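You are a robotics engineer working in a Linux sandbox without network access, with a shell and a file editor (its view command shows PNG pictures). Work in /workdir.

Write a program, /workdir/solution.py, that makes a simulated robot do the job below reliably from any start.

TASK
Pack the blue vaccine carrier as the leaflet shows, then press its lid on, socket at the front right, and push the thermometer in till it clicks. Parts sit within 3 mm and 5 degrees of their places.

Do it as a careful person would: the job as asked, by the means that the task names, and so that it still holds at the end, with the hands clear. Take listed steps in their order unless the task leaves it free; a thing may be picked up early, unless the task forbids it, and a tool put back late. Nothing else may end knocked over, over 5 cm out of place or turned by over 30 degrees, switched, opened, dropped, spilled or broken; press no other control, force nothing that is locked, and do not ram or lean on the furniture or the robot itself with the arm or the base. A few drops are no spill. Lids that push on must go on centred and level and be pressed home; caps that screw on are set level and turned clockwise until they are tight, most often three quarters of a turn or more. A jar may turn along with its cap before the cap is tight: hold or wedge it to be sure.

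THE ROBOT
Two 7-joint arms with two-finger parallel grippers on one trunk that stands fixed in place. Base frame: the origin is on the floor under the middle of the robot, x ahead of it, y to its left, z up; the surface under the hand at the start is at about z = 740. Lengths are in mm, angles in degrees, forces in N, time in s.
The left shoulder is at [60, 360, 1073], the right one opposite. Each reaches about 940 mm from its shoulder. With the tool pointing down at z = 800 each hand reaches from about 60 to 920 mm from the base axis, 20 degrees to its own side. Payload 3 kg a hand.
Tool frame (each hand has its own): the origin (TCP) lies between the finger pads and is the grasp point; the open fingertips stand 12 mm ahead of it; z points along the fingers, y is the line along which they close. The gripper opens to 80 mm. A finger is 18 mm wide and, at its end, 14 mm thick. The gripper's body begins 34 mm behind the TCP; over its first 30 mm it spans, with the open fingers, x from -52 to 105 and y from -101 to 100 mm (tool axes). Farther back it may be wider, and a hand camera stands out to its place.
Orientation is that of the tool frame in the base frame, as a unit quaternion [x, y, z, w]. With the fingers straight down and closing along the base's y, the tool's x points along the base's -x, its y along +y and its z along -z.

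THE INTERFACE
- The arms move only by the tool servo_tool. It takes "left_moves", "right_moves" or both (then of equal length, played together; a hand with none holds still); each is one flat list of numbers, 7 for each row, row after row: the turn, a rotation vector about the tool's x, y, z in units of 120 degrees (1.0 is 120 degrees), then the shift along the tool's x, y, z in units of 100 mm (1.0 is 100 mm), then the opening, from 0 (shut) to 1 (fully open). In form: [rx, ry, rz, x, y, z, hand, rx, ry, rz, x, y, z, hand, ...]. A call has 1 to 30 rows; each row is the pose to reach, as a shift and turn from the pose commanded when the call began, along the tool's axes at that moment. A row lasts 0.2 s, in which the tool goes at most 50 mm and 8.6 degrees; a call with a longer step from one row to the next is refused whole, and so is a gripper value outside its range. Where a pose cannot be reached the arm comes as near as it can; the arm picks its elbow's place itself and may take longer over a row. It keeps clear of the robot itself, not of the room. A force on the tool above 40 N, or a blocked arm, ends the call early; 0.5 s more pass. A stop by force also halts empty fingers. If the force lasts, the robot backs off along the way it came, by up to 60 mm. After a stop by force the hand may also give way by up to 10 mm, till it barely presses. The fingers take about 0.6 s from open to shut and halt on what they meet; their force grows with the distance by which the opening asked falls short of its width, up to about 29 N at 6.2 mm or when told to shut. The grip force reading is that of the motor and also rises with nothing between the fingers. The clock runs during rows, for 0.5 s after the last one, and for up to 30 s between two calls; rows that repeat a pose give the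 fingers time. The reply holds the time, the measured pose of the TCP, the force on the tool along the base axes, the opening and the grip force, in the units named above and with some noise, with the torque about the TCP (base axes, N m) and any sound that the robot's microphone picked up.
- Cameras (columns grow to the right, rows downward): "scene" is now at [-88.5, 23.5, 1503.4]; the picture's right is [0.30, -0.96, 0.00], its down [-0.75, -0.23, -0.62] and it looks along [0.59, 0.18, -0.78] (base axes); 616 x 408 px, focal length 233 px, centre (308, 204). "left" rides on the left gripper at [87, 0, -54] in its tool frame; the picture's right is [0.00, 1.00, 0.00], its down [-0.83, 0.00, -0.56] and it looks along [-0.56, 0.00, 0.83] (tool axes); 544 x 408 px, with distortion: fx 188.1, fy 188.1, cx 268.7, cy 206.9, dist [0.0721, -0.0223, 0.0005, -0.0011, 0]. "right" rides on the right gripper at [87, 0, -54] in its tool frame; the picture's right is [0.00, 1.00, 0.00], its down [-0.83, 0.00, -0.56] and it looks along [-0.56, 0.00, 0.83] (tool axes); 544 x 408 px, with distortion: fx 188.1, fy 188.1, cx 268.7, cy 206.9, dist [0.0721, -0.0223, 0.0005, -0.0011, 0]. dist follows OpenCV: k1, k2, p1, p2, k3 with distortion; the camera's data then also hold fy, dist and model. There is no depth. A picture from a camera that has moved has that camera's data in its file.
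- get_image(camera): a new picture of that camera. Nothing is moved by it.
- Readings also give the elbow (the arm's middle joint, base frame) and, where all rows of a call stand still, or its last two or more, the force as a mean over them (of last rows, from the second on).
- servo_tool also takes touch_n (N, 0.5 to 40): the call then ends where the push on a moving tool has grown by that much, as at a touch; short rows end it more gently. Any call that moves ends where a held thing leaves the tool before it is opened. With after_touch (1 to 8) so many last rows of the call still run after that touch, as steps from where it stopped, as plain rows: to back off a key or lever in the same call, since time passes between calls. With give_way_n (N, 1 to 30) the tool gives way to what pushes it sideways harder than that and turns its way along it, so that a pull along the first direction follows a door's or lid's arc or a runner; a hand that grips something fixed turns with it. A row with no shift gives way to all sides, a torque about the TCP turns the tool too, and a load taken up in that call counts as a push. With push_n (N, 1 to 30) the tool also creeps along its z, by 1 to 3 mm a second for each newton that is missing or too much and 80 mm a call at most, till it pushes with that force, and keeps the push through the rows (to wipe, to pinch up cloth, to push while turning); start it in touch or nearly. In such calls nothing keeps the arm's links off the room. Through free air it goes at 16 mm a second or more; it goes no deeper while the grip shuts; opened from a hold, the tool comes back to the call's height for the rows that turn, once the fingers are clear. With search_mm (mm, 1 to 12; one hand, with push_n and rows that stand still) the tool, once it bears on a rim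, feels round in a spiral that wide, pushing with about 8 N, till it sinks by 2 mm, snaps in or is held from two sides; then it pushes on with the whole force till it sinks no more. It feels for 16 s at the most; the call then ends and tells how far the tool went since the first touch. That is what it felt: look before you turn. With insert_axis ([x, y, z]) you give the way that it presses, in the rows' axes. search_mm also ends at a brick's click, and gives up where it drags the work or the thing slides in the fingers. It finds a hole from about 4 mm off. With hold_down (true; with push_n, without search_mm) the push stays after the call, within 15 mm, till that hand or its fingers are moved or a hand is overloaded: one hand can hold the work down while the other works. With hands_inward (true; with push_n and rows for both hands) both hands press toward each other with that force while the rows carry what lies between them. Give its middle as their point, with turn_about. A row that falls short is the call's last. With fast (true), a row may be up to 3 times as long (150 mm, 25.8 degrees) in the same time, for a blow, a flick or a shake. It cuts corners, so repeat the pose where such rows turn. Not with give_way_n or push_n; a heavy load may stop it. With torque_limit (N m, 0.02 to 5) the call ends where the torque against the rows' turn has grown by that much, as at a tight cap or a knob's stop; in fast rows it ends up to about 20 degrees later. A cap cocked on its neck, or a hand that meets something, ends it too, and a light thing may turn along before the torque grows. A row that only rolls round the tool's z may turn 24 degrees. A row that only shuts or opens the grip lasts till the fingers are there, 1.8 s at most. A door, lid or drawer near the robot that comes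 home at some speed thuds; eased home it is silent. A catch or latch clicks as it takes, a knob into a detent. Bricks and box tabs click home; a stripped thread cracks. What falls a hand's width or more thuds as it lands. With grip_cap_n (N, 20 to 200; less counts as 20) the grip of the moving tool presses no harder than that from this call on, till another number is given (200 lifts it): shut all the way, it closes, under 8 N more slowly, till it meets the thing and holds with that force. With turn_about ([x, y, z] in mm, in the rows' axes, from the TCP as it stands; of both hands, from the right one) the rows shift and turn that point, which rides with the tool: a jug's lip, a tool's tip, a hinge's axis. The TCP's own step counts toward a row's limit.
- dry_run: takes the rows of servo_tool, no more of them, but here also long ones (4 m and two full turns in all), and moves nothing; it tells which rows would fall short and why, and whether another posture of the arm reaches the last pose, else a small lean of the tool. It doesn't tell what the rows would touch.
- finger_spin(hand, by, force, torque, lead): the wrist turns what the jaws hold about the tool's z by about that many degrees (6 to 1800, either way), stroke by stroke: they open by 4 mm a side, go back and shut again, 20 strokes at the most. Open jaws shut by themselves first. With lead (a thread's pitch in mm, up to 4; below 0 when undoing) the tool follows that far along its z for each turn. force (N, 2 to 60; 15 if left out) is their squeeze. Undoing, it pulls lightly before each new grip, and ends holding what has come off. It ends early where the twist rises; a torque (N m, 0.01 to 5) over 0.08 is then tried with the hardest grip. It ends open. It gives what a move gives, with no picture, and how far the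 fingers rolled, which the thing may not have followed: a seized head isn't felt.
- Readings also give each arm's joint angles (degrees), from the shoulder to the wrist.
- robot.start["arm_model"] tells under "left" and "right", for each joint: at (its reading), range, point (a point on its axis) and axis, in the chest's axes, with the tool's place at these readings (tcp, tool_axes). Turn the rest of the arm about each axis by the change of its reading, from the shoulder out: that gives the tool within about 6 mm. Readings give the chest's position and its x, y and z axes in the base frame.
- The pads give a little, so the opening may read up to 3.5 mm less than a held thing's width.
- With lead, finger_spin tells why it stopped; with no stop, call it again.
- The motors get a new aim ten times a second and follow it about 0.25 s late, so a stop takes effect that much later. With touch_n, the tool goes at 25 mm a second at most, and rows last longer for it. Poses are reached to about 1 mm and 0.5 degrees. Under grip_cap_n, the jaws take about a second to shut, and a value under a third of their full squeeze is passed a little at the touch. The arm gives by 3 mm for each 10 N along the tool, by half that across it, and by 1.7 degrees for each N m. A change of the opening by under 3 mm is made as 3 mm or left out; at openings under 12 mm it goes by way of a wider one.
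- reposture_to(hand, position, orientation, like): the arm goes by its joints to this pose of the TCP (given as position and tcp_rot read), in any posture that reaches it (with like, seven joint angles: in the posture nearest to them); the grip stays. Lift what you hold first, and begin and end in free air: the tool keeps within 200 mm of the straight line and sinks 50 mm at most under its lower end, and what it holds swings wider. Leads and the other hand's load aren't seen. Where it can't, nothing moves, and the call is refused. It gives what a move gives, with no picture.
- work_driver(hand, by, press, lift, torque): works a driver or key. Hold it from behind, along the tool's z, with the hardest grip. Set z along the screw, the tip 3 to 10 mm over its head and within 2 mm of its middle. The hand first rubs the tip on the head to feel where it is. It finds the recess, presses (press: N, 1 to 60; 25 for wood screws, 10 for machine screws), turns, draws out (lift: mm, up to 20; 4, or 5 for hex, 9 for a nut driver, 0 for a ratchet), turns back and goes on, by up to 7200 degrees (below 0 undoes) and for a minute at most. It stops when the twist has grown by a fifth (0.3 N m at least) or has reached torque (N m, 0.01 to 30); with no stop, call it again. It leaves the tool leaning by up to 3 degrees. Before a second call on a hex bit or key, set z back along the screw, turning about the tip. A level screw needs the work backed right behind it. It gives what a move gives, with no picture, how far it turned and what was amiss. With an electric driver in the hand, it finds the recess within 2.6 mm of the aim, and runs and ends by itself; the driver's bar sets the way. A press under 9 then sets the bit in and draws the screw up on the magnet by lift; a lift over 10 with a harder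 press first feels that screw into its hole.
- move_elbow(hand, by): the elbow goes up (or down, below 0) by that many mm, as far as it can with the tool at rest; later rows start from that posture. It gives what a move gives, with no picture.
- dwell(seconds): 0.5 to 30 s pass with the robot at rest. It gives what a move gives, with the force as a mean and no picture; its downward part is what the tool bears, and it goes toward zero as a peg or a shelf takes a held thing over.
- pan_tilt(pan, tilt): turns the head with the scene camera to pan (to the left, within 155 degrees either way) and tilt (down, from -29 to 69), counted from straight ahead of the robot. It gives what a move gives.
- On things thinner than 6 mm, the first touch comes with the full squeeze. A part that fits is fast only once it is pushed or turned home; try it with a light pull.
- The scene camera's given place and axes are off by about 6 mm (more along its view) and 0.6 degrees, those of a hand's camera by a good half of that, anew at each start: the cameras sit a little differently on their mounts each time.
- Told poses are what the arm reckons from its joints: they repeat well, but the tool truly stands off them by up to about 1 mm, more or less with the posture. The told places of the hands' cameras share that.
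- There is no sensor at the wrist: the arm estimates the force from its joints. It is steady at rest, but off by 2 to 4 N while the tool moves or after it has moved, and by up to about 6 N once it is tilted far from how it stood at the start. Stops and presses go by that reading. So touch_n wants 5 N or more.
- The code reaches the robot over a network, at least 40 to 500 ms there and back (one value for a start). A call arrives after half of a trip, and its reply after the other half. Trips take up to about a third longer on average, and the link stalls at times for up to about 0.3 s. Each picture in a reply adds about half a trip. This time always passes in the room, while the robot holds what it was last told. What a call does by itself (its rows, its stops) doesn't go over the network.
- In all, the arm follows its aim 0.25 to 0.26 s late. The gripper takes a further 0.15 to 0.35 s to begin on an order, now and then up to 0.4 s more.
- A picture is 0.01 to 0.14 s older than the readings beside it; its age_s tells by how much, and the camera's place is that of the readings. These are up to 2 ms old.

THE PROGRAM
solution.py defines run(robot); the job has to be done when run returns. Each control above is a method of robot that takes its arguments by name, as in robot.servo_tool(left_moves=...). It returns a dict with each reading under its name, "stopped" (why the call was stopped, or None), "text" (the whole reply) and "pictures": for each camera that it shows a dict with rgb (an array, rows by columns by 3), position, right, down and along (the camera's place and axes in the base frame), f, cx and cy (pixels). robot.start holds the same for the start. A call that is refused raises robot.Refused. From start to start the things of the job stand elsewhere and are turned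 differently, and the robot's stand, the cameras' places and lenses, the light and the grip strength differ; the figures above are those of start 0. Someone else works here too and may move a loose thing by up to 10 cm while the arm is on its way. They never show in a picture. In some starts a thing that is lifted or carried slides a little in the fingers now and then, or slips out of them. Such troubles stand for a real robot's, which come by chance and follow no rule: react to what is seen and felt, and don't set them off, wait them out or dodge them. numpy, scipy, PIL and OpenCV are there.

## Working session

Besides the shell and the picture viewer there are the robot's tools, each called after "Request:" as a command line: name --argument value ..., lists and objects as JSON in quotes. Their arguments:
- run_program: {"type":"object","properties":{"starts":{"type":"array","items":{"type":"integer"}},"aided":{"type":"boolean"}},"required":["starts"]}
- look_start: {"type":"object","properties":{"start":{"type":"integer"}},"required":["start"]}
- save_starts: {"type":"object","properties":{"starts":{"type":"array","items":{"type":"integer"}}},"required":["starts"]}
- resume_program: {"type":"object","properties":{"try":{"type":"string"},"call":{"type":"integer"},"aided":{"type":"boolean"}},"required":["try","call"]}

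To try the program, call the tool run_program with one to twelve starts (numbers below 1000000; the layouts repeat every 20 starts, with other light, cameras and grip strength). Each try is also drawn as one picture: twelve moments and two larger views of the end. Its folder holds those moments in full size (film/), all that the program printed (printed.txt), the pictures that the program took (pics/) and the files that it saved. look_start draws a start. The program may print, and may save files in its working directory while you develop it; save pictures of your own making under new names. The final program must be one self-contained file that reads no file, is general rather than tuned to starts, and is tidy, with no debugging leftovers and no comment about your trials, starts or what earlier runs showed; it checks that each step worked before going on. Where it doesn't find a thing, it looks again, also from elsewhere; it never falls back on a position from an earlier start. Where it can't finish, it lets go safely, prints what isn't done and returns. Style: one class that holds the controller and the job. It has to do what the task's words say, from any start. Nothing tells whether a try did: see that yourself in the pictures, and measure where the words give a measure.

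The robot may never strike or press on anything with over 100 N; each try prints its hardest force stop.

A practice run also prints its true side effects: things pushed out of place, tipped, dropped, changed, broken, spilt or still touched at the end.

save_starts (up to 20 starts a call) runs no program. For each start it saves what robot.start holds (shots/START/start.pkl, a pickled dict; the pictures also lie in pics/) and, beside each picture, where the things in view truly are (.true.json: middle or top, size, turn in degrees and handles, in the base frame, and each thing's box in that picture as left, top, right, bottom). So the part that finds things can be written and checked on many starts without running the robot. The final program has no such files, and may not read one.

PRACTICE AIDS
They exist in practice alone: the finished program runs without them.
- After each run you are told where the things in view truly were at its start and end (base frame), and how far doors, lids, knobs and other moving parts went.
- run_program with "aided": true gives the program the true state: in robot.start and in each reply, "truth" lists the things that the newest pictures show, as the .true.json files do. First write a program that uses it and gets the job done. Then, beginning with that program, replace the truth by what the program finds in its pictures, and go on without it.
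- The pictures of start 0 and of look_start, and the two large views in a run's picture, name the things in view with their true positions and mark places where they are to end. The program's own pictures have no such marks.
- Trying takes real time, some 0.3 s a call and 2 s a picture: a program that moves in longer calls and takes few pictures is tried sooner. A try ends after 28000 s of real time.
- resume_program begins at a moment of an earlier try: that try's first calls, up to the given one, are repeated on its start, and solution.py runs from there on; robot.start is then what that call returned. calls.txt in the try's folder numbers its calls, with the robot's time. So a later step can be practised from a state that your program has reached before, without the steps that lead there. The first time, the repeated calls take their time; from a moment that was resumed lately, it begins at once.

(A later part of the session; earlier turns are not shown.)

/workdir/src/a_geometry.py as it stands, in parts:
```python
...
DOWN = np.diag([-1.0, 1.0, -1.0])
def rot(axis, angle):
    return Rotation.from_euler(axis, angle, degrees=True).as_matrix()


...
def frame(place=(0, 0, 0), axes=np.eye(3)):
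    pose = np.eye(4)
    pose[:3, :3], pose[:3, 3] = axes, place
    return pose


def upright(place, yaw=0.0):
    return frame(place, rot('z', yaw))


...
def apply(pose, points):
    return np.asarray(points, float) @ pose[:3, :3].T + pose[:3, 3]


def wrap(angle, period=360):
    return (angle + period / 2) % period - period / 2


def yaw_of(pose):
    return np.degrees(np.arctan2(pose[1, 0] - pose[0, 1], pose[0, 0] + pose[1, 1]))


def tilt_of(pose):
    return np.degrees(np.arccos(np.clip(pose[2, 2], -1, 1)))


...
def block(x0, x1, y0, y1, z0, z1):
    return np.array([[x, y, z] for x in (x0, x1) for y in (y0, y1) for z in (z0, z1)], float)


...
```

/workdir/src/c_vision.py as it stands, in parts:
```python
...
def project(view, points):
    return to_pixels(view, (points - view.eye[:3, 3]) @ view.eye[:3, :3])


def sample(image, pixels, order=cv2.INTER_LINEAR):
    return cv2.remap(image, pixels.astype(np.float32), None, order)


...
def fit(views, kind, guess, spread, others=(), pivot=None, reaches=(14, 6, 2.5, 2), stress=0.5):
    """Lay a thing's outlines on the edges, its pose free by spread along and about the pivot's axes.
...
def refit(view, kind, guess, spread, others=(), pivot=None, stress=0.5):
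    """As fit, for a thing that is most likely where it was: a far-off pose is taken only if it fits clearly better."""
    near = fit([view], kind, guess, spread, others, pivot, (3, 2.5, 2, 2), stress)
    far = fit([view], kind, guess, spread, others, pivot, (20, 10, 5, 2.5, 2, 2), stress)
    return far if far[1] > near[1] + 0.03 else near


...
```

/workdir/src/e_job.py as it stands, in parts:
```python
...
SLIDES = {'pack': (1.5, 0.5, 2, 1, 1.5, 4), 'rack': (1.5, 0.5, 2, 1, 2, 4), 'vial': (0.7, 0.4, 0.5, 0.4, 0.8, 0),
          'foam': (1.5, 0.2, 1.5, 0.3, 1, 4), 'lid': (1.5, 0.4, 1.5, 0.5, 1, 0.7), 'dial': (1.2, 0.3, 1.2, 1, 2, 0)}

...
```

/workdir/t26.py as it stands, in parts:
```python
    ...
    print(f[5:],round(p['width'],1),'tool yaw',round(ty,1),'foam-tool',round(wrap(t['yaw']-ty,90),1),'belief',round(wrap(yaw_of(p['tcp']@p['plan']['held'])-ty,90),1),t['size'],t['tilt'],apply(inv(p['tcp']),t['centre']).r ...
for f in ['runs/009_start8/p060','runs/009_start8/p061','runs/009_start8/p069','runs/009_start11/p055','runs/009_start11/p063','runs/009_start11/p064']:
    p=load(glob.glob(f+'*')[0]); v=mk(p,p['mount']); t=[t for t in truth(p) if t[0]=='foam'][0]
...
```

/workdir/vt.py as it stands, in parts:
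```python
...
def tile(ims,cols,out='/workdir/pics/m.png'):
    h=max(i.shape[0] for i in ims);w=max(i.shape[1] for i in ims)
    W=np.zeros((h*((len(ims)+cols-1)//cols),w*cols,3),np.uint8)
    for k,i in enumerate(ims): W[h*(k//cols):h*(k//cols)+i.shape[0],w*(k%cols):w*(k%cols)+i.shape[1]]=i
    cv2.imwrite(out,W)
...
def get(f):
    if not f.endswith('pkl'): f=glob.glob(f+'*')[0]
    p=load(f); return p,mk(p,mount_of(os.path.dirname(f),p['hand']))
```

```bash
cd /workdir && sed -n 330,600p src/e_job.py; cat src/z_dev.py; cat build.py; cat vt.py; cat show.py; cat t34.py
```

```text
            if self.reachable(plan.hand, at_height(pick, SAFE_HEIGHT), pick, at_height(pick, height),
                              at_height(put, height), put):
                return plan
            self.note('not reachable', plan.hand)
        return None

    def choose(self, kind):
        """A plan straight into the carrier or, if no arm reaches both ends, to a free spot that is on the way."""
        goals = [self.carrier @ place for place in self.open_places(kind)]
        direct = [plan for pose in self.loose[kind] for plan in self.plans(kind, pose, goals, self.things(pose))[:6]]
        plan = self.first_reachable(direct)
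        if plan:
            plan.place = inv(self.carrier) @ plan.goal
            return plan
        for pose, spot in product(self.loose[kind], self.free_spots):
            things = self.things(pose)
            rest = frame((*spot, pose[2, 3]), pose[:3, :3])
            if headroom(height_map(things, 12), apply(rest, np.vstack(SOLIDS[kind]))) > -5:
                onward = [plan for plan in self.plans(kind, pose, [rest], things)[:6]
                          if self.plans(kind, plan.goal, goals, things)]
                plan = self.first_reachable(onward)
                if plan:
                    return plan
        return None

    def carry_height(self, plan):
        """Where the tool is when the foot of what it holds clears the carrier and all that is on it."""
        put = plan.goal @ inv(plan.held)
        return max((TABLE + 200 if self.packed['lid'] else RIM + 15) + put[2, 3] - plan.goal[2, 3], RIM + 75)

    # ------------------------------------------------------------ taking and placing

    def take(self, plan):
        """Grip and lift a thing; False if it was not where it was last seen or did not come along."""
        hand, kind = plan.hand, plan.kind
        height, width, opening = GRIPS[kind]
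        others, grasp = self.things(plan.pose), inv(plan.held)
        self.opening[hand] = 80
        if not self.travel(hand, raised(plan.pose @ grasp, 70)):
            return False
        above = self.snap(hand)
        pose, quality = fit([above], kind, plan.pose, (4, 4, 1, 0, 0, 3 * (PERIOD[kind] > 1 or tilt_of(plan.pose) > 10)), others)
        self.note('above', kind, quality, pose)
        if quality < 0.42 or norm((pose - plan.pose)[:3, 3]) > 10:
            return False
        self.opening[hand] = opening
        self.go(hand, raised(pose @ grasp, 25))
        self.go(hand, pose @ grasp, step=6, touch_n=8)
        close = self.snap(hand)
        pose, _ = fit([above, close], kind, pose, (2, 2, 2, 1, 1, 2 * (PERIOD[kind] > 1 or tilt_of(pose) > 10)), others, reaches=(3, 2.5, 2, 2))
        level = min((TABLE, TRAY), key=lambda z: abs(z - pose[2, 3]))
        if kind != 'dial' and abs(level - pose[2, 3]) < 2.5 and tilt_of(pose) < 1.5:
            pose = upright((*pose[:2, 3], level), yaw_of(pose))
            pose, _ = fit([above, close], kind, pose, (2, 2, 0, 0, 0, 2 * (PERIOD[kind] > 1)), others, reaches=(3, 2, 2))
        quality = fit([close], kind, pose, (1, 1, 1, 0, 0, 1), others, reaches=(2, 2))[1]
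        miss = apply(inv(close.tcp) @ pose, (0, 0, height)) - (0, 0, 3)
        self.note('close', kind, quality, pose, miss)
        if quality < 0.25 or norm(miss) > 6:
            return False
        if norm(miss) > 1.5:
            self.go(hand, frame((pose @ grasp)[:3, 3], self.aim[hand][:3, :3]), step=3, touch_n=8)
        gripped = self.jaws(hand, 0)
        held = inv(self.measured(hand)) @ pose
        held = frame(axes=rot('x', np.degrees(np.arctan(held[1, 2] / held[2, 2])))) @ held
        held[1, 3] -= apply(held, (0, 0, height))[1]
        self.note('gripped', gripped)
        if not (0.3 if kind == 'foam' else 0.8) * width < gripped < width + 3:
            self.jaws(hand, opening)
            return False
        plan.held = held
        self.loose[kind] = [other for other in self.loose[kind] if other is not plan.pose]
        plan.pose = pose
        return self.go(hand, at_height(self.aim[hand], self.carry_height(plan)), step=30) and self.holds(plan)

    def holds(self, plan):
        width = GRIPS[plan.kind][1]
        return 0.3 * width < self.state[plan.hand + '_gripper_width'] < width + 3 \
            and 'left the tool' not in (self.state['stopped'] or '')

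    def see_held(self, plan, view):
        """Renew how the thing sits in the fingers; gives its pose as seen. The foam is squeezed out of shape."""
        shapes = [np.eye(4)]
        if plan.kind == 'foam':
            squeeze = np.diag([1, min(1.0, (self.state[plan.hand + '_gripper_width'] + 1.1) / 24), 1, 1])
            shapes = [upright((0, 0, 0), turn) @ squeeze @ upright((0, 0, 0), -turn) for turn in (-4, -2, 0, 2, 4)]
        fits = [(*refit(view, plan.kind, view.tcp @ shape @ plan.held, SLIDES[plan.kind], [('carrier', self.carrier)],
                        view.tcp @ shape), view.tcp @ shape) for shape in shapes]
        pose, quality, pivot = max(fits, key=lambda one: one[1])
        before = plan.held
        if quality > 0.2:
            plan.held = inv(pivot) @ pose
        self.note('held', plan.kind, quality, view.tcp @ plan.held, (plan.held - before)[:3, 3], turn_of(plan.held @ inv(before)))
        return pose

    def align(self, plan):
        """See how the thing sits in the fingers and where the carrier is; the tool's pose for the goal, or None."""
        view = self.snap(plan.hand)
        cover = [(plan.kind, self.see_held(plan, view))]
        if plan.place is not None:
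            if plan.kind != 'lid' and view.tcp[2, 3] > RIM and not self.follow_carrier(view, cover):
                return None
            if plan.kind == 'vial':
                self.follow_rack(view, cover)
            plan.goal = self.carrier @ plan.place
        goal = plan.goal
        if PERIOD[plan.kind] == 1 and tilt_of(goal) < 10:
            goal = upright(goal[:3, 3], yaw_of(self.aim[plan.hand] @ plan.held))
        return raised(goal, plan.drop) @ inv(plan.held)

    def settle(self, plan):
        """Shift the hand sideways till the foot of what it holds stands right over the goal."""
        for _ in range(4):
            miss = (plan.goal - self.measured(plan.hand) @ plan.held)[:3, 3] * (1, 1, 0)
            self.note('settle', miss)
            if norm(miss) < 0.4:
                return
            self.play(plan.hand, [frame(0.8 * miss) @ self.aim[plan.hand]] * 2)

    def lower(self, plan):
        """Bring the held thing down to its goal; False if it met something on the way."""
        hand, kind = plan.hand, plan.kind
        for _ in range(4):
            before = plan.held
            put = self.align(plan)
            if put is None or not self.go(hand, at_height(put, self.aim[hand][2, 3]), step=20):
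                return False
            if norm((plan.held - before)[:3, 3]) < 2 and norm(turn_of(plan.held @ inv(before))) < 1.5:
                break
        if not self.go(hand, raised(put, max(0, GATES[kind] - plan.drop)), step=6, touch_n=7):
            self.note('met', self.measured(hand)[2, 3] - put[2, 3], self.state['stopped'])
            return plan.place is None and self.measured(hand)[2, 3] - put[2, 3] < 4 and self.holds(plan)
        if plan.place is not None:
            self.settle(plan)
            if kind == 'vial':
                self.align(plan)
                self.settle(plan)
                return self.holds(plan)
        put = at_height(self.aim[hand], put[2, 3])
        if kind in ('lid', 'dial') and plan.place is not None:
            return self.press(plan, put)
        self.go(hand, put, step=4, touch_n=7)
        short = self.measured(hand)[2, 3] - put[2, 3]
        self.note('lowered', short, self.state['stopped'])
        return short < 4 and self.holds(plan)

    def press(self, plan, put):
        """Set the lid or the thermometer on its seat and push it home."""
        hand = plan.hand
        self.go(hand, raised(put, -2), step=4, touch_n=8)
        short = self.measured(hand)[2, 3] - put[2, 3]
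        self.note('touched', short, self.state['stopped'], self.state.get('heard'))
        if not self.holds(plan) or short > (7 if plan.kind == 'lid' else 22):
            return False
        down = (-self.aim[hand][2, :3]).tolist()
        options = {'search_mm': 5} if plan.kind == 'dial' else {}
        self.play(hand, [self.aim[hand]] * 15, push_n=30, insert_axis=down, **options)
        self.aim[hand] = self.measured(hand)
        short = self.measured(hand)[2, 3] - put[2, 3]
        self.note('pressed', short, self.state['stopped'], self.state.get('heard'), self.state[hand + '_force'])
        return 'snap' in str(self.state.get('heard'))

    def let_go(self, plan):
        self.jaws(plan.hand, GRIPS[plan.kind][1] + 10)
        self.rise(plan.hand, max(RIM + 30, self.aim[plan.hand][2, 3] + 50))

    def carry(self, plan):
        put = plan.goal @ inv(plan.held)
        self.rise(plan.hand, self.carry_height(plan))
        return self.go(plan.hand, at_height(put, self.carry_height(plan)), step=35) and self.holds(plan)

    def move(self, plan):
        """Take a thing and set it down as planned; if it will not go in, it is put back."""
        hand = plan.hand
        if plan.kind == 'lid':
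            self.look_into_carrier(hand, yaw_of(plan.goal @ inv(plan.held) @ frame(axes=DOWN)))
        if not self.take(plan):
            self.note('not taken', self.state['stopped'])
            self.jaws(hand, GRIPS[plan.kind][2])
            self.rise(hand)
            return False
        placed = False
        for attempt in range(5):
            if attempt == 3:
                plan.goal, plan.place, plan.drop = plan.pose, None, 0
            placed = self.carry(plan) and self.lower(plan)
            if placed or not self.holds(plan):
                break
        self.note('let go', placed, self.state['stopped'])
        self.let_go(plan)
        if placed and plan.place is not None and tilt_of(plan.pose) < 10 and plan.kind in ('rack', 'foam'):
            self.free_spots.append(plan.pose[:2, 3])
        return placed

    def check(self, plan):
        """Look whether the thing sits in its place, and count it as packed if it does."""
        for yaw in (None, heading(self.carrier[:3, 3] - self.shoulder[plan.hand]) - 25 * SIDES[plan.hand]):
            if plan.kind == 'lid':
                self.packed['lid'] = [plan.place]
                if self.look_into_carrier(plan.hand, yaw) is not None:
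                    return True
                self.packed['lid'] = []
                continue
            view = self.look_into_carrier(plan.hand, yaw)
            if view is None:
                continue
            goal = self.carrier @ plan.place
            pose, quality = refit(view, plan.kind, goal, (2, 2, 1, 0.5, 0.5, 2 * (PERIOD[plan.kind] > 1)), self.things(),
                                  stress=0.3 if plan.kind == 'rack' else 0.9)
            miss = inv(goal) @ pose
            self.note('check', plan.kind, quality, pose, miss[:3, 3], turn_of(miss))
            if quality > 0.25 and norm(miss[:3, 3]) < 3.5 and norm(turn_of(miss)) < 5:
                self.packed[plan.kind].append(inv(self.carrier) @ pose)
                return True
        return False

    def pack(self, kind):
        """Get one more thing of a kind into its place."""
        for _ in range(8):
            if not self.loose[kind]:
                self.find(kind)
            plan = self.choose(kind)
            if plan is None:
                if not self.loose[kind]:
                    return False
                self.loose[kind] = []
                continue
            self.note('plan', kind, plan.hand, plan.cost, plan.drop, plan.place is not None, plan.pose[:3, 3])
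            placed = self.move(plan)
            done = placed and plan.place is not None and self.check(plan)
            self.straighten(plan.hand)
            if done:
                return True
            self.loose[kind] = []
        return False

    def get_ready(self):
        for _ in range(3):
            if self.find_carrier('left') and all(self.calibrate_camera(hand) for hand in SIDES):
                return True
        return False

    def work(self):
        """Do the steps in the leaflet's order; gives those that are not done."""
        if not self.get_ready():
            return STEPS
        surveys = {0: ('lid', 'pack'), 4: ('rack', 'vial', 'foam', 'dial'), 11: ('dial',)}
        for number, kind in enumerate(STEPS):
            if number in surveys:
                self.find(*surveys[number])
            if not self.pack(kind):
                return STEPS[number:]
        return []

    def run(self):
        undone = self.work()
        for hand in SIDES:
            self.park(hand)
        print('Not done: ' + ', '.join(NAMES[kind] for kind in undone) if undone else 'The carrier is packed and shut.')


def run(robot):
    Packer(robot).run()


# ---- development wrapper (not in the final program)
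import pickle, sys, time
np.set_printoptions(precision=1, suppress=True, linewidth=200)
TNAMES={'insulated carrier':'carrier','ice pack':'pack','vial rack':'rack','vaccine vial':'vial','foam pad':'foam','carrier lid':'lid','dial thermometer':'dial'}
HALF={'pack':43,'rack':41,'vial':27,'foam':16,'lid':32,'dial':14.5,'carrier':68.5}
class Spy:
    def __init__(s,robot): s.r=robot; s.last=None; s.log=open('log.txt','w')
    def __getattr__(s,k): return getattr(s.r,k)
    def get_image(s,**kw): s.last=s.r.get_image(**kw); return s.last
    def servo_tool(s,**kw):
        r=s.r.servo_tool(**kw)
        if r.get('heard') or (r['stopped'] and 'changed by as much' not in r['stopped']): print(f"   [{r['clock']:.0f}] EVENT",r.get('heard'),(r['stopped'] or '')[:150],r[('left' if 'left_moves' in kw else 'right')+'_position'],file=s.log,flush=True)
        return r
class Dev(Packer):
    n=0
    def snap(s,hand):
        v=super().snap(hand); r=s.robot.last; f=sys._getframe(1); tag=f.f_code.co_name
        if tag=='look': tag=f.f_back.f_code.co_name; tag=f.f_back.f_back.f_code.co_name if tag.startswith('<') else tag
        if 'plan' in f.f_locals: tag=f.f_locals['plan'].kind+'_'+(tag if tag!='take' else 'at' if 'above' in f.f_locals else 'pre')
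        p=dict(r['pictures'][hand]); p.update(truth=r.get('truth',[]),tag=tag,hand=hand,tcp=v.tcp,width=s.state[hand+'_gripper_width'],mount=s.mount[hand],carrier=s.carrier,things=s.things() if s.carrier is not None else [])
        if 'plan' in f.f_locals: p['plan']=dict(vars(f.f_locals['plan']))
        p['rgb']=cv2.imencode('.png',p['rgb'])[1]; s.n+=1; pickle.dump(p,open(f'p{s.n:03d}_{tag}.pkl','wb')); return v
    def note(s,*words):
        out=[]; kind=next((w for w in words if isinstance(w,str) and w in HALF),None)
        for w in words:
            if isinstance(w,np.ndarray) and w.shape==(4,4):
                c=apply(w,(0,0,HALF[kind])); ts=[t for t in s.robot.last.get('truth',[]) if TNAMES.get(t['name'])==kind]
                if ts:
                    t=min(ts,key=lambda t:norm(t['centre']-c)); w=f"err{c-t['centre']} yaw {wrap(yaw_of(w)-t['yaw']-90,PERIOD[kind]) if PERIOD[kind]>1 else 0:.1f} tilt {tilt_of(w):.0f}/{t['tilt']}"
                else: w=f'at{c} tilt {tilt_of(w):.0f}'
            elif isinstance(w,float): w=round(float(w),2)
            elif isinstance(w,str): w=w[:60]
            out.append(str(w).replace('array',''))
        print(f"[{s.state['clock']:.0f}] p{s.n}",*out,file=s.robot.log,flush=True)
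    def let_go(s,plan):
        if plan.kind=='vial' and plan.place is not None:
            r=s.robot.get_image(camera=plan.hand); v=[t for t in r.get('truth',[]) if t['name']=='vaccine vial']; k=[t for t in r.get('truth',[]) if t['name']=='vial rack']
            if v and k:
                t=min(v,key=lambda t:norm(np.array(t['centre'])-s.aim[plan.hand][:3,3])); cups=apply(upright(k[0]['centre'],yaw_of(s.carrier)),[(*c,0) for c in CUPS]); c=min(cups,key=lambda c:norm(c[:2]-t['centre'][:2]))
                d=np.array(t['centre'])-c; s.note('RELEASE tool',(d*(1,1,0))@s.aim[plan.hand][:3,:3],'z',t['centre'][2],'tilt',t['tilt'],'tcp z',s.state[plan.hand+'_position'][2],'yaw',round(yaw_of(s.aim[plan.hand]@frame(axes=DOWN))))
        super().let_go(plan)
def run(robot):
    t=time.process_time(); d=Dev(Spy(robot)); d.run(); print('clock',d.state['clock'],'pictures',d.n,'cpu',round(time.process_time()-t))
import sys,glob
parts=[f for f in sorted(glob.glob('/workdir/src/*.py')) if 'z_dev' not in f]
s=''.join(open(f).read() for f in parts)
if 'final' not in sys.argv: s+=open('/workdir/src/z_dev.py').read()
open('/workdir/solution.py','w').write(s); compile(s,'solution.py','exec'); print(len(s.splitlines()),'lines')
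# offline test helpers
import glob,pickle,os,time,sys
for f in ('a_geometry','b_models','c_vision'): exec(open(f'/workdir/src/{f}.py').read())
np.set_printoptions(precision=2,suppress=True,linewidth=170)
NAMES={'insulated carrier':'carrier','ice pack':'pack','vial rack':'rack','vaccine vial':'vial','foam pad':'foam','carrier lid':'lid','dial thermometer':'dial'}
def load(f):
    p=pickle.load(open(f,'rb'))
    if p['rgb'].ndim<3: p['rgb']=cv2.imdecode(p['rgb'],1)
    p['file']=f; return p
def truth(p):
    out=[]
    for t in p['truth']:
        if t['name'] in NAMES:
            k=NAMES[t['name']]; c=np.array(t['centre']); T=upright(c-[0,0,t['size'][2]/2],t['yaw']+90)
            if k=='carrier': T[2,3]=740
            elif t['tilt']<3: T[2,3]=t['foot_top_z'][0]
            out.append((k,T,t))
    return out
def mk(p,mount=np.eye(4)):
    v=make_view(p,mount,p['width']); v.rgb=p['rgb']; return v
def draw(v,items,sc=3,r=None,others=(),mask=False):
    im=v.rgb[:,:,::-1].astype(np.float32)
    if r is not None:
        k,T=items[0]; u=project(v,apply(T,np.concatenate([o[0] for o in OUTLINES[k]]).mean(0))).astype(int); x0,y0=np.clip(u-r,0,(544-2*r,408-2*r)); im=im[y0:y0+2*r,x0:x0+2*r]
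    else: x0=y0=0
    im=(255*(im/np.percentile(im,99.5)).clip(0,1)**0.75).astype(np.uint8); im=cv2.resize(im,None,fx=sc,fy=sc,interpolation=cv2.INTER_CUBIC)
    cols=[(0,0,255),(0,255,0),(0,255,255),(255,0,255),(255,255,0),(0,128,255)]
    for k,T in items:
        P,n,num=trace(v,k,T,others)
        for u,i in zip(project(v,apply(T,P)),num): cv2.circle(im,tuple(int(round(x)) for x in ((u-(x0,y0)+.5)*sc-.5)),1,cols[i%6],-1)
    if mask:
        c,_=cv2.findContours(v.free,cv2.RETR_LIST,cv2.CHAIN_APPROX_SIMPLE); cv2.polylines(im,[((a-(x0,y0))*sc).astype(np.int32) for a in c],True,(255,255,255),1)
    return np.ascontiguousarray(im[::-1,::-1])
def tile(ims,cols,out='/workdir/pics/m.png'):
    h=max(i.shape[0] for i in ims);w=max(i.shape[1] for i in ims)
    W=np.zeros((h*((len(ims)+cols-1)//cols),w*cols,3),np.uint8)
    for k,i in enumerate(ims): W[h*(k//cols):h*(k//cols)+i.shape[0],w*(k%cols):w*(k%cols)+i.shape[1]]=i
    cv2.imwrite(out,W)
RUNS=[f'runs/007_start{s}' for s in (0,2,3,4,5,6)]
def mounts(): return pickle.load(open('/workdir/mounts.pkl','rb'))
def target(p,kind):
    ts=truth(p); c=[t for t in ts if t[0]==kind]
    if not c: return None,None
    t=min(c,key=lambda t:norm(t[1][:2,3]-p['tcp'][:2,3])); return t,[(o[0],o[1]) for o in ts if o is not t]
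def pics(tag,runs=None):
    M=mounts()
    for d in runs or RUNS:
        for f in sorted(glob.glob(f'{d}/p*_{tag}.pkl')):
            p=load(f); yield p,mk(p,M[d,p['hand']])
_mc={}
def mount_of(d,hand):
    if not _mc: _mc.update(mounts())
    if (d,hand) not in _mc:
        ps=[p for p in map(load,sorted(glob.glob(f'{d}/p*_cal*.pkl'))) if p['hand']==hand][-5:]; vs=[mk(p) for p in ps]
        _mc[d,hand]=calibrate(vs,fit(vs,'carrier',at_height(ps[0]['carrier'],740),(5,5,0,0,0,2))[0])[0]; pickle.dump(_mc,open('/workdir/mounts.pkl','wb'))
    return _mc[d,hand]
def get(f):
    if not f.endswith('pkl'): f=glob.glob(f+'*')[0]
    p=load(f); return p,mk(p,mount_of(os.path.dirname(f),p['hand']))
# python3 show.py run_dir n1 n2 ... : pictures with the program's belief drawn in
from vt import *
def one(f,sc=1.5):
    p=load(f); v=mk(p,p['mount']); items=list(p['things'])
    if 'plan' in p and p['tag'].endswith('align'): items=[(p['plan']['kind'],p['tcp']@p['plan']['held'])]+items
    im=v.rgb[:,:,::-1].astype(np.float32); im=(255*(im/np.percentile(im,99.5)).clip(0,1)**0.75).astype(np.uint8); im=cv2.resize(im,None,fx=sc,fy=sc,interpolation=cv2.INTER_CUBIC)
    cols=[(0,0,255),(0,255,0),(0,255,255),(255,0,255),(255,255,0),(0,128,255)]
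    if not RAW:
      for k,T in items:
        P,n,num=trace(v,k,T,[o for o in items if o[1] is not T])
        if len(P):
          for u,i in zip(project(v,apply(T,P)),num): cv2.circle(im,tuple(int(round(x)) for x in ((u+.5)*sc-.5)),1,cols[i%6],-1)
    im=np.ascontiguousarray(im[::-1,::-1]); cv2.putText(im,os.path.basename(f)[:-4]+' '+p['hand'],(5,18),0,0.6,(255,255,255),2); return im
RAW='raw' in sys.argv; args=[a for a in sys.argv[1:] if a!='raw']
if __name__=='__main__':
    fs=[]; d=None
    for a in args:
        if a.isdigit(): fs+=glob.glob(f'{d}/p{int(a):03d}_*.pkl')
        else: d=a if '/' in a else 'runs/'+a
    tile([one(f,1.5 if len(fs)<5 else 1) for f in fs],2 if len(fs)<5 else 3)
from vt import *
for f in sorted(glob.glob('runs/009_start8/p*foam_align*'))[:9]+sorted(glob.glob('runs/009_start11/p*foam_align*'))[:12]+sorted(glob.glob('runs/009_start10/p*foam_align*'))+sorted(glob.glob('runs/008_start3/p*foam_align*'))[:3]:
    p,v=get(f); t=[t for t in p['truth'] if t['name']=='foam pad'][0]; tcp=p['tcp']; held=p['plan']['held']
    sq=np.diag([1,(p['width']+1.1)/24,1,1]); shapes=[upright((0,0,0),a)@sq@upright((0,0,0),-a) for a in (-4,-2,0,2,4)]
    fits=[(*refit(v,'foam',tcp@S@held,(1.5,.2,1.5,.3,1,4),[('carrier',p['carrier'])],tcp@S),tcp@S) for S in shapes]
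    T,q,P=max(fits,key=lambda o:o[1]); W=tcp@inv(P)@T
    print(f[5:22],np.array([o[1] for o in fits]),'yaw err',np.array([wrap(yaw_of(tcp@inv(o[2])@o[0])-t['yaw'],90) for o in fits]).round(1),'best',round(wrap(yaw_of(W)-t['yaw'],90),1),(apply(W,(0,0,16))-t['centre']).round(1))
```

```bash
cd /workdir && cat > t35.py <<'EOF'
from vt import *
for d,n in (('runs/009_start8',9),('runs/009_start11',12),('runs/009_start10',9),('runs/008_start3',3)):
  fs=sorted(glob.glob(d+'/p*foam_*'))
  held0=None
  for f in fs[:n+6]:
    p,v=get(f)
    if 'foam_at' in f: held0=None
    if 'align' not in f: continue
    t=[t for t in p['truth'] if t['name']=='foam pad'][0]; tcp=p['tcp']
    if held0 is None: held0=p['plan']['held']; held=held0
    sq=np.diag([1,(p['width']+1.1)/24,1,1]); shape=inv(held0)@sq@held0
    T,q=refit(v,'foam',tcp@held@shape,(1.5,.2,1.5,.3,1,5),[('carrier',p['carrier'])],tcp)
    W=T@inv(shape); held=inv(tcp)@W
    print(f[5:22],round(q,2),'w',p['width'],'theta true',round(wrap(t['yaw']-yaw_of(tcp@frame(axes=DOWN)),90),1),'theta0',round(wrap(yaw_of(tcp@held0)-yaw_of(tcp@frame(axes=DOWN)),90),1),'yaw err',round(wrap(yaw_of(W)-t['yaw'],90),1),(apply(W,(0,0,16))-t['centre']).round(1),'tilt',round(tilt_of(W),1),t['tilt'])
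EOF
python3 t35.py
```

```text
009_start8/p060_f 0.53 w 12.9 theta true 3.5 theta0 0.1 yaw err -2.6 [ 0.1 -0.2  0.7] tilt 0.5 0
009_start8/p061_f 0.5 w 13.2 theta true 5.4 theta0 0.1 yaw err -4.4 [ 2.5  0.9 -0.6] tilt 0.5 0
009_start8/p062_f 0.46 w 13.2 theta true 5.9 theta0 0.1 yaw err -5.1 [ 3.   0.6 -1.3] tilt 1.6 2
009_start8/p063_f 0.51 w 13.2 theta true 6.0 theta0 0.1 yaw err -5.0 [ 2.1 -0.4 -1. ] tilt 0.9 1
009_start8/p068_f 0.55 w 12.9 theta true 3.9 theta0 0.3 yaw err -2.9 [-0.7  0.8  0.1] tilt 0.5 0
009_start8/p069_f 0.51 w 13.2 theta true 6.5 theta0 0.3 yaw err -5.3 [ 1.4  0.2 -0.2] tilt 0.5 0
009_start8/p070_f 0.52 w 13.2 theta true 6.0 theta0 0.3 yaw err -4.6 [ 1.8  0.  -0.3] tilt 0.4 0
009_start8/p071_f 0.47 w 13.2 theta true 6.6 theta0 0.3 yaw err -5.2 [ 2.6  0.5 -0.8] tilt 0.6 0
009_start8/p076_f 0.56 w 13.0 theta true 5.3 theta0 -0.0 yaw err -4.4 [0.1 0.3 0.7] tilt 0.4 0
009_start11/p055_ 0.55 w 12.7 theta true 4.4 theta0 -0.3 yaw err -3.5 [-0.4 -0.5  0.7] tilt 0.5 0
009_start11/p056_ 0.37 w 13.0 theta true 6.4 theta0 -0.3 yaw err -5.0 [-1.1 -0.4 -0.1] tilt 0.7 0
009_start11/p057_ 0.04 w 13.0 theta true 6.5 theta0 -0.3 yaw err -4.7 [-3.9 -0.1 -1.9] tilt 1.0 3
009_start11/p058_ 0.12 w 13.0 theta true 5.9 theta0 -0.3 yaw err -2.8 [-4.8  0.2 -1.3] tilt 1.1 5
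009_start11/p063_ 0.58 w 12.5 theta true -0.6 theta0 -0.3 yaw err -0.9 [ 0.3 16.6  0.1] tilt 0.6 0
009_start11/p064_ 0.58 w 13.0 theta true -5.8 theta0 -0.3 yaw err 3.9 [-1.  15.9 -0.7] tilt 1.5 1
009_start11/p065_ 0.55 w 13.2 theta true -6.7 theta0 -0.3 yaw err 4.5 [-1.8 15.4 -0.6] tilt 0.4 0
009_start11/p066_ 0.49 w 13.2 theta true -6.5 theta0 -0.3 yaw err 4.2 [-3.1 15.  -0.5] tilt 0.6 0
009_start11/p071_ 0.56 w 12.5 theta true 2.3 theta0 0.0 yaw err -1.3 [ -0.7 -16.9   0.8] tilt 0.5 0
009_start11/p072_ 0.54 w 13.0 theta true 5.7 theta0 0.0 yaw err -4.6 [ -1.7 -15.8   0.4] tilt 0.7 1
009_start11/p073_ 0.53 w 13.0 theta true 6.5 theta0 0.0 yaw err -5.0 [ -2.  -16.4  -0. ] tilt 0.6 0
009_start11/p074_ 0.21 w 12.7 theta true 11.3 theta0 0.0 yaw err -6.0 [ -1.4 -16.4   2.4] tilt 1.1 0
009_start10/p059_ 0.55 w 12.9 theta true -0.9 theta0 -0.0 yaw err 0.6 [ 0.8  0.6 -1. ] tilt 0.5 0
008_start3/p060_f 0.55 w 12.2 theta true 0.1 theta0 0.0 yaw err -0.3 [-0.7  0.3  0.1] tilt 0.7 0
008_start3/p061_f 0.52 w 12.2 theta true 0.1 theta0 0.0 yaw err -0.4 [-0.1 -0.  -0.3] tilt 0.5 0
008_start3/p062_f 0.58 w 12.2 theta true 0.1 theta0 0.0 yaw err -0.4 [ 0.  -0.  -0.3] tilt 0.5 0
008_start3/p063_f 0.64 w 12.2 theta true -0.4 theta0 0.0 yaw err 0.1 [-0.1 -0.3 -0. ] tilt 0.5 1
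008_start3/p068_f 0.44 w 12.2 theta true 0.2 theta0 -0.0 yaw err -0.3 [ 0.6 -0.6  0.1] tilt 0.5 0
```

```bash
cd /workdir && cat t27.py; cat > t36.py <<'EOF'
from vt import *
ims=[]
for f in ['runs/009_start8/p060','runs/009_start8/p069','runs/009_start11/p065','runs/009_start11/p073','runs/008_start3/p061','runs/009_start10/p059']:
    p,v=get(f); tcp=p['tcp']; held=p['plan']['held']; t=[t for t in p['truth'] if t['name']=='foam pad'][0]
    z=apply(held,(0,0,14))[2]
    xs,ys=np.meshgrid(np.arange(-100,100,0.5),np.arange(-100,100,0.5))
    P=apply(tcp,np.dstack([xs,ys,np.full(xs.shape,z)]))
    im=sample(v.rgb[:,:,::-1].copy(),project(v,P)).astype(np.float32); im=(255*(im/np.percentile(im,99)).clip(0,1)**0.6).astype(np.uint8).copy()
    th=wrap(t['yaw']-yaw_of(tcp@frame(axes=DOWN)),90); s=(p['width']+1.1)/24
    c=np.array([[1,1,0],[1,-1,0],[-1,-1,0],[-1,1,0]])*78.5@rot('z',-th).T*(1,s,1)
    cv2.polylines(im,[((c[:,:2]+100)*2).astype(np.int32)],True,(0,0,255),1)
    cv2.putText(im,f'{f[9:]} th {th:.1f}',(5,18),0,0.5,(0,255,255),1); ims.append(im)
tile(ims,3)
EOF
python3 t36.py
```

```text
from vt import *
# top view of the held pad in the tool frame
ims=[]
fs=sorted(glob.glob('runs/009_start8/p*foam_align*'))[:8]+sorted(glob.glob('runs/009_start11/p*foam_align*'))[:14:2]+sorted(glob.glob('runs/009_start10/p*foam_align*'))+sorted(glob.glob('runs/008_start3/p*foam_align*'))[:2]
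for f in fs:
    p=load(f); v=mk(p,p['mount']); t=[t for t in p['truth'] if t['name']=='foam pad'][0]; ty=yaw_of(p['tcp']@frame(axes=DOWN)); th=wrap(t['yaw']-ty,90)
    xs,ys=np.meshgrid(np.arange(-110,110,.5),np.arange(-70,70,.5),indexing='ij'); z=apply(inv(p['tcp']),t['centre'])[2]+2.5
    im=sample(v.rgb[:,:,::-1].copy(),project(v,apply(p['tcp'],np.dstack([xs,ys,xs*0+z]))))
    im=(255*(im/255.)**0.6).astype(np.uint8)
    for k in (-50,0,50): cv2.line(im,(140+2*k,0),(140+2*k,440),(0,0,255),1)
    for k in (-78.5,0,78.5): cv2.line(im,(0,int(220+2*k)),(280,int(220+2*k)),(0,0,255),1)
    cv2.putText(im,f'{th:.1f} w{p["width"]:.1f}',(5,18),0,0.6,(0,255,255),2); ims.append(im)
tile(ims,6)
```

View /workdir/pics/m.png

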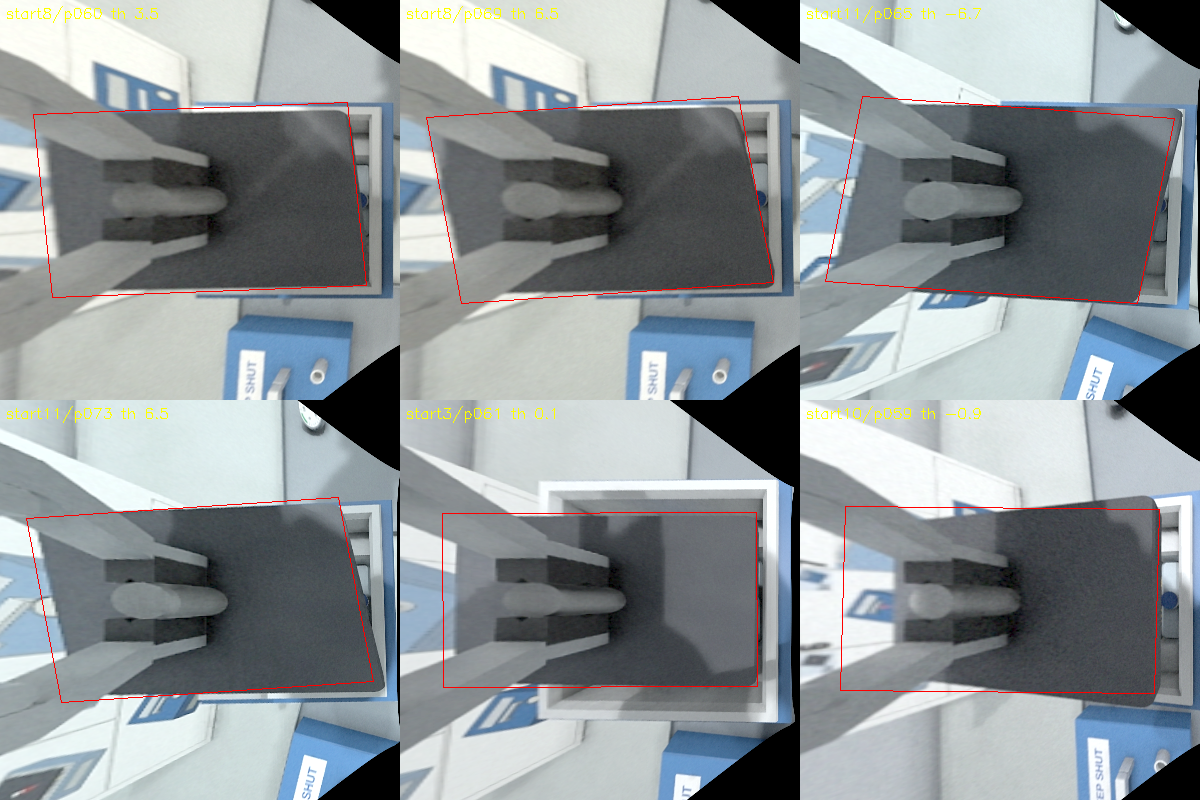

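```bash
cd /workdir && cat > t35.py <<'EOF'
from vt import *
import copy
for d,n in (('runs/009_start8',9),('runs/009_start11',12),('runs/009_start10',9),('runs/008_start3',3)):
  fs=sorted(glob.glob(d+'/p*foam_*'))
  held0=None
  for f in fs[:n+6]:
    p,v=get(f)
    if 'foam_at' in f: held0=None
    if 'align' not in f: continue
    t=[t for t in p['truth'] if t['name']=='foam pad'][0]; tcp=p['tcp']
    if held0 is None: held0=p['plan']['held']; held=held0
    strip=np.zeros_like(v.free); cv2.fillConvexPoly(strip,cv2.convexHull(project(v,apply(tcp,block(-95,95,-30,30,14,14))).astype(np.int32)),1); v.free=v.free&strip
    pivot=tcp@np.diag([1,(p['width']-0.3)/24,1,1])
    T,q=refit(v,'foam',pivot@held,(2,.2,1.5,.3,1,4),[('carrier',p['carrier'])],pivot,stress=0.2)
    held=inv(pivot)@T; W=tcp@held
    print(f[5:22],round(q,2),np.round(fit.parts,2),'w',p['width'],'theta true',round(wrap(t['yaw']-yaw_of(tcp@frame(axes=DOWN)),90),1),'yaw err',round(wrap(yaw_of(W)-t['yaw'],90),1),((apply(W,(0,0,16))-t['centre'])@tcp[:3,:3]).round(1),'tilt',round(tilt_of(W),1),t['tilt'])
EOF
python3 t35.py
```

```text
009_start8/p060_f 0.59 [0.53 0.61] w 12.9 theta true 3.5 yaw err 0.4 [-0.4 -0.2 -0.6] tilt 0.4 0
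009_start8/p061_f 0.67 [0.57 0.7 ] w 13.2 theta true 5.4 yaw err 1.1 [-2.   0.7  0.3] tilt 0.5 0
009_start8/p062_f 0.56 [0.45 0.59] w 13.2 theta true 5.9 yaw err 1.3 [-2.   0.4  1.1] tilt 0.8 2
009_start8/p063_f 0.68 [0.41 0.77] w 13.2 theta true 6.0 yaw err 1.2 [-1.6 -0.2  1.1] tilt 0.8 1
009_start8/p068_f 0.63 [0.45 0.69] w 12.9 theta true 3.9 yaw err 0.9 [-0.5  0.8  0.5] tilt 0.6 0
009_start8/p069_f 0.61 [0.35 0.7 ] w 13.2 theta true 6.5 yaw err 0.7 [-1.5  0.1  0.3] tilt 0.5 0
009_start8/p070_f 0.63 [0.41 0.71] w 13.2 theta true 6.0 yaw err 1.4 [-1.7  0.   0.4] tilt 0.5 0
009_start8/p071_f 0.68 [0.39 0.78] w 13.2 theta true 6.6 yaw err 0.7 [-2.4  0.6  1.2] tilt 0.7 0
009_start8/p076_f 0.64 [0.5  0.68] w 13.0 theta true 5.3 yaw err 0.6 [-1.1  0.4 -0.2] tilt 0.5 0
009_start11/p055_ 0.65 [0.51 0.69] w 12.7 theta true 4.4 yaw err 0.1 [-0.8 -0.6 -0. ] tilt 0.5 0
009_start11/p056_ 0.65 [0.49 0.7 ] w 13.0 theta true 6.4 yaw err 0.9 [-1.6 -0.5  1.2] tilt 0.5 0
009_start11/p057_ 0.42 [0.38 0.43] w 13.0 theta true 6.5 yaw err 0.8 [-2.5 -0.4  1.4] tilt 0.5 3
009_start11/p058_ 0.55 [0.22 0.69] w 13.0 theta true 5.9 yaw err 1.5 [-2.1 -0.2  0.8] tilt 0.5 5
009_start11/p063_ 0.73 [0.6  0.77] w 12.5 theta true -0.6 yaw err -0.3 [-0.2 16.6  0. ] tilt 0.5 0
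009_start11/p064_ 0.46 [0.6  0.43] w 13.0 theta true -5.8 yaw err 5.1 [ 0.5 15.6  0.7] tilt 0.8 1
009_start11/p065_ 0.51 [0.33 0.56] w 13.2 theta true -6.7 yaw err 5.4 [ 3.3 15.2 -0.8] tilt 0.6 0
009_start11/p066_ 0.69 [0.4  0.79] w 13.2 theta true -6.5 yaw err -1.2 [ 0.  15.5  0.7] tilt 0.6 0
009_start11/p071_ 0.63 [0.4 0.7] w 12.5 theta true 2.3 yaw err -2.5 [  1.5 -17.1  -1. ] tilt 0.5 0
009_start11/p072_ 0.51 [0.5  0.51] w 13.0 theta true 5.7 yaw err -5.2 [  1.5 -15.9  -0.6] tilt 0.6 1
009_start11/p073_ 0.54 [0.42 0.57] w 13.0 theta true 6.5 yaw err -5.5 [  3.3 -16.6  -1.5] tilt 0.5 0
009_start11/p074_ 0.47 [0.08 0.72] w 12.7 theta true 11.3 yaw err -1.5 [ -0.7 -17.3  -8.1] tilt 0.8 0
009_start10/p059_ 0.53 [0.43 0.57] w 12.9 theta true -0.9 yaw err 1.0 [-0.5  0.6  0.7] tilt 0.5 0
008_start3/p060_f 0.63 [0.23 0.81] w 12.2 theta true 0.1 yaw err -0.2 [ 4.7  0.5 -2. ] tilt 1.0 0
008_start3/p061_f 0.62 [0.23 0.81] w 12.2 theta true 0.1 yaw err -0.2 [ 5.1  0.1 -2. ] tilt 0.6 0
008_start3/p062_f 0.62 [0.22 0.8 ] w 12.2 theta true 0.1 yaw err -0.2 [ 5.   0.1 -2.3] tilt 0.8 0
008_start3/p063_f 0.72 [0.43 0.81] w 12.2 theta true -0.4 yaw err 0.3 [ 0.4 -0.2 -0.1] tilt 0.6 1
008_start3/p068_f 0.73 [0.47 0.81] w 12.2 theta true 0.2 yaw err -0.2 [ 2.3 -0.4 -1.4] tilt 0.6 0
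```

```bash
cd /workdir && python3 - <<'EOF'
s=open('t35.py').read()
s=s.replace("T,q=refit(v,'foam',pivot@held,(2,.2,1.5,.3,1,4),[('carrier',p['carrier'])],pivot,stress=0.2)",
"T,q=max((fit([v],'foam',pivot@upright((0,0,0),a)@held0,(1.5,0,.3,0,0,1.5),(),pivot,(8,4,2.5,2),0.3) for a in range(-12,13,3)),key=lambda o:o[1])").replace("(p['width']-0.3)","(p['width']+0.3)")
open('t35.py','w').write(s)
EOF
python3 t35.py | cut -c1-150
```

```text
009_start8/p060_f 0.28 [0.52 0.18] w 12.9 theta true 3.5 yaw err 5.1 [ 1.4 -0.2 -1.8] tilt 0.5 0
009_start8/p061_f 0.35 [0.53 0.17] w 13.2 theta true 5.4 yaw err -1.3 [ 0.9  0.7 -1.4] tilt 0.5 0
009_start8/p062_f 0.54 [0.41 0.19] w 13.2 theta true 5.9 yaw err 1.7 [-2.1  0.4  1.2] tilt 0.5 2
009_start8/p063_f 0.57 [0.5 0.1] w 13.2 theta true 6.0 yaw err 1.6 [-1.7 -0.2  1.5] tilt 1.1 1
009_start8/p068_f 0.55 [0.57 0.12] w 12.9 theta true 3.9 yaw err 1.1 [-0.3  0.8  0.1] tilt 0.4 0
009_start8/p069_f 0.5 [0.57 0.18] w 13.2 theta true 6.5 yaw err 1.0 [-1.2  0.1 -0.3] tilt 0.4 0
009_start8/p070_f 0.58 [0.54 0.17] w 13.2 theta true 6.0 yaw err 1.7 [-1.6  0.   0.2] tilt 0.4 0
009_start8/p071_f 0.54 [0.41 0.13] w 13.2 theta true 6.6 yaw err 1.0 [-2.4  0.6  1.4] tilt 0.5 0
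009_start8/p076_f 0.48 [0.6 0.2] w 13.0 theta true 5.3 yaw err 0.9 [-0.9  0.4 -1.1] tilt 0.5 0
009_start11/p055_ 0.47 [0.55 0.1 ] w 12.7 theta true 4.4 yaw err -4.6 [ 1.7 -0.6 -1.4] tilt 0.5 0
009_start11/p056_ 0.32 [0.43 0.26] w 13.0 theta true 6.4 yaw err -1.3 [ 1.4 -0.5 -0.6] tilt 0.5 0
009_start11/p057_ 0.12 [0.03 0.14] w 13.0 theta true 6.5 yaw err -15.4 [ 2.4 -0.3  2. ] tilt 0.4 3
009_start11/p058_ 0.12 [0.09 0.06] w 13.0 theta true 5.9 yaw err -3.1 [ 3.5 -0.1  1.4] tilt 0.5 5
009_start11/p063_ 0.26 [0.29 0.19] w 12.5 theta true -0.6 yaw err -9.4 [-1.3 16.5  1.7] tilt 0.4 0
009_start11/p064_ 0.33 [0.41 0.2 ] w 13.0 theta true -5.8 yaw err -2.1 [-0.4 15.5  2.7] tilt 0.5 1
009_start11/p065_ 0.3 [0.48 0.13] w 13.2 theta true -6.7 yaw err -1.2 [-2.5 15.1  2.8] tilt 2.0 0
009_start11/p066_ 0.3 [0.04 0.68] w 13.2 theta true -6.5 yaw err -1.5 [ 0.2 14.8  2.4] tilt 2.1 0
009_start11/p071_ 0.22 [0.24 0.19] w 12.5 theta true 2.3 yaw err 6.9 [ -2.7 -17.    2.5] tilt 0.5 0
009_start11/p072_ 0.4 [0.18 0.15] w 13.0 theta true 5.7 yaw err 2.0 [ -0.7 -15.8   2.9] tilt 0.5 1
009_start11/p073_ 0.38 [0.32 0.17] w 13.0 theta true 6.5 yaw err 1.3 [ -0.7 -16.5   3. ] tilt 1.1 0
009_start11/p074_ 0.15 [0.1  0.07] w 12.7 theta true 11.3 yaw err -12.2 [ -3.9 -16.3  -3.5] tilt 0.7 0
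009_start10/p059_ 0.54 [0.45 0.16] w 12.9 theta true -0.9 yaw err 1.1 [-0.6  0.6  1. ] tilt 0.5 0
008_start3/p060_f 0.58 [0.27 0.15] w 12.2 theta true 0.1 yaw err -0.2 [ 2.6  0.4 -1.2] tilt 0.5 0
008_start3/p061_f 0.55 [0.23 0.19] w 12.2 theta true 0.1 yaw err -0.2 [ 3.   0.1 -1.2] tilt 0.7 0
008_start3/p062_f 0.56 [0.27 0.14] w 12.2 theta true 0.1 yaw err -0.2 [ 2.9  0.1 -1.2] tilt 0.7 0
008_start3/p063_f 0.14 [0.3 0.1] w 12.2 theta true -0.4 yaw err 11.6 [ 3.  -0.3 -1.5] tilt 0.9 1
008_start3/p068_f 0.34 [0.39 0.22] w 12.2 theta true 0.2 yaw err -4.1 [ 1.2 -0.4 -1. ] tilt 0.5 0
```

```bash
cd /workdir && python3 - <<'EOF'
s=open('src/e_job.py').read()
old=s[s.index("        shapes = [np.eye(4)]\n"):s.index("        before = plan.held\n        if quality > 0.2:")]
new='''        pivot = view.tcp
        if plan.kind == 'foam':
            pivot = pivot @ np.diag([1, min(1.0, (self.state[plan.hand + '_gripper_width'] + 1.1) / 24), 1, 1])
        pose, quality = refit(view, plan.kind, pivot @ plan.held, SLIDES[plan.kind], [('carrier', self.carrier)], pivot)
'''
s=s.replace(old,new).replace("'foam': (1.5, 0.2, 1.5, 0.3, 1, 4)","'foam': (0.7, 0, 1, 0, 0.5, 0)")
open('src/e_job.py','w').write(s)
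EOF
python3 build.py
```

```text
1100 lines
```

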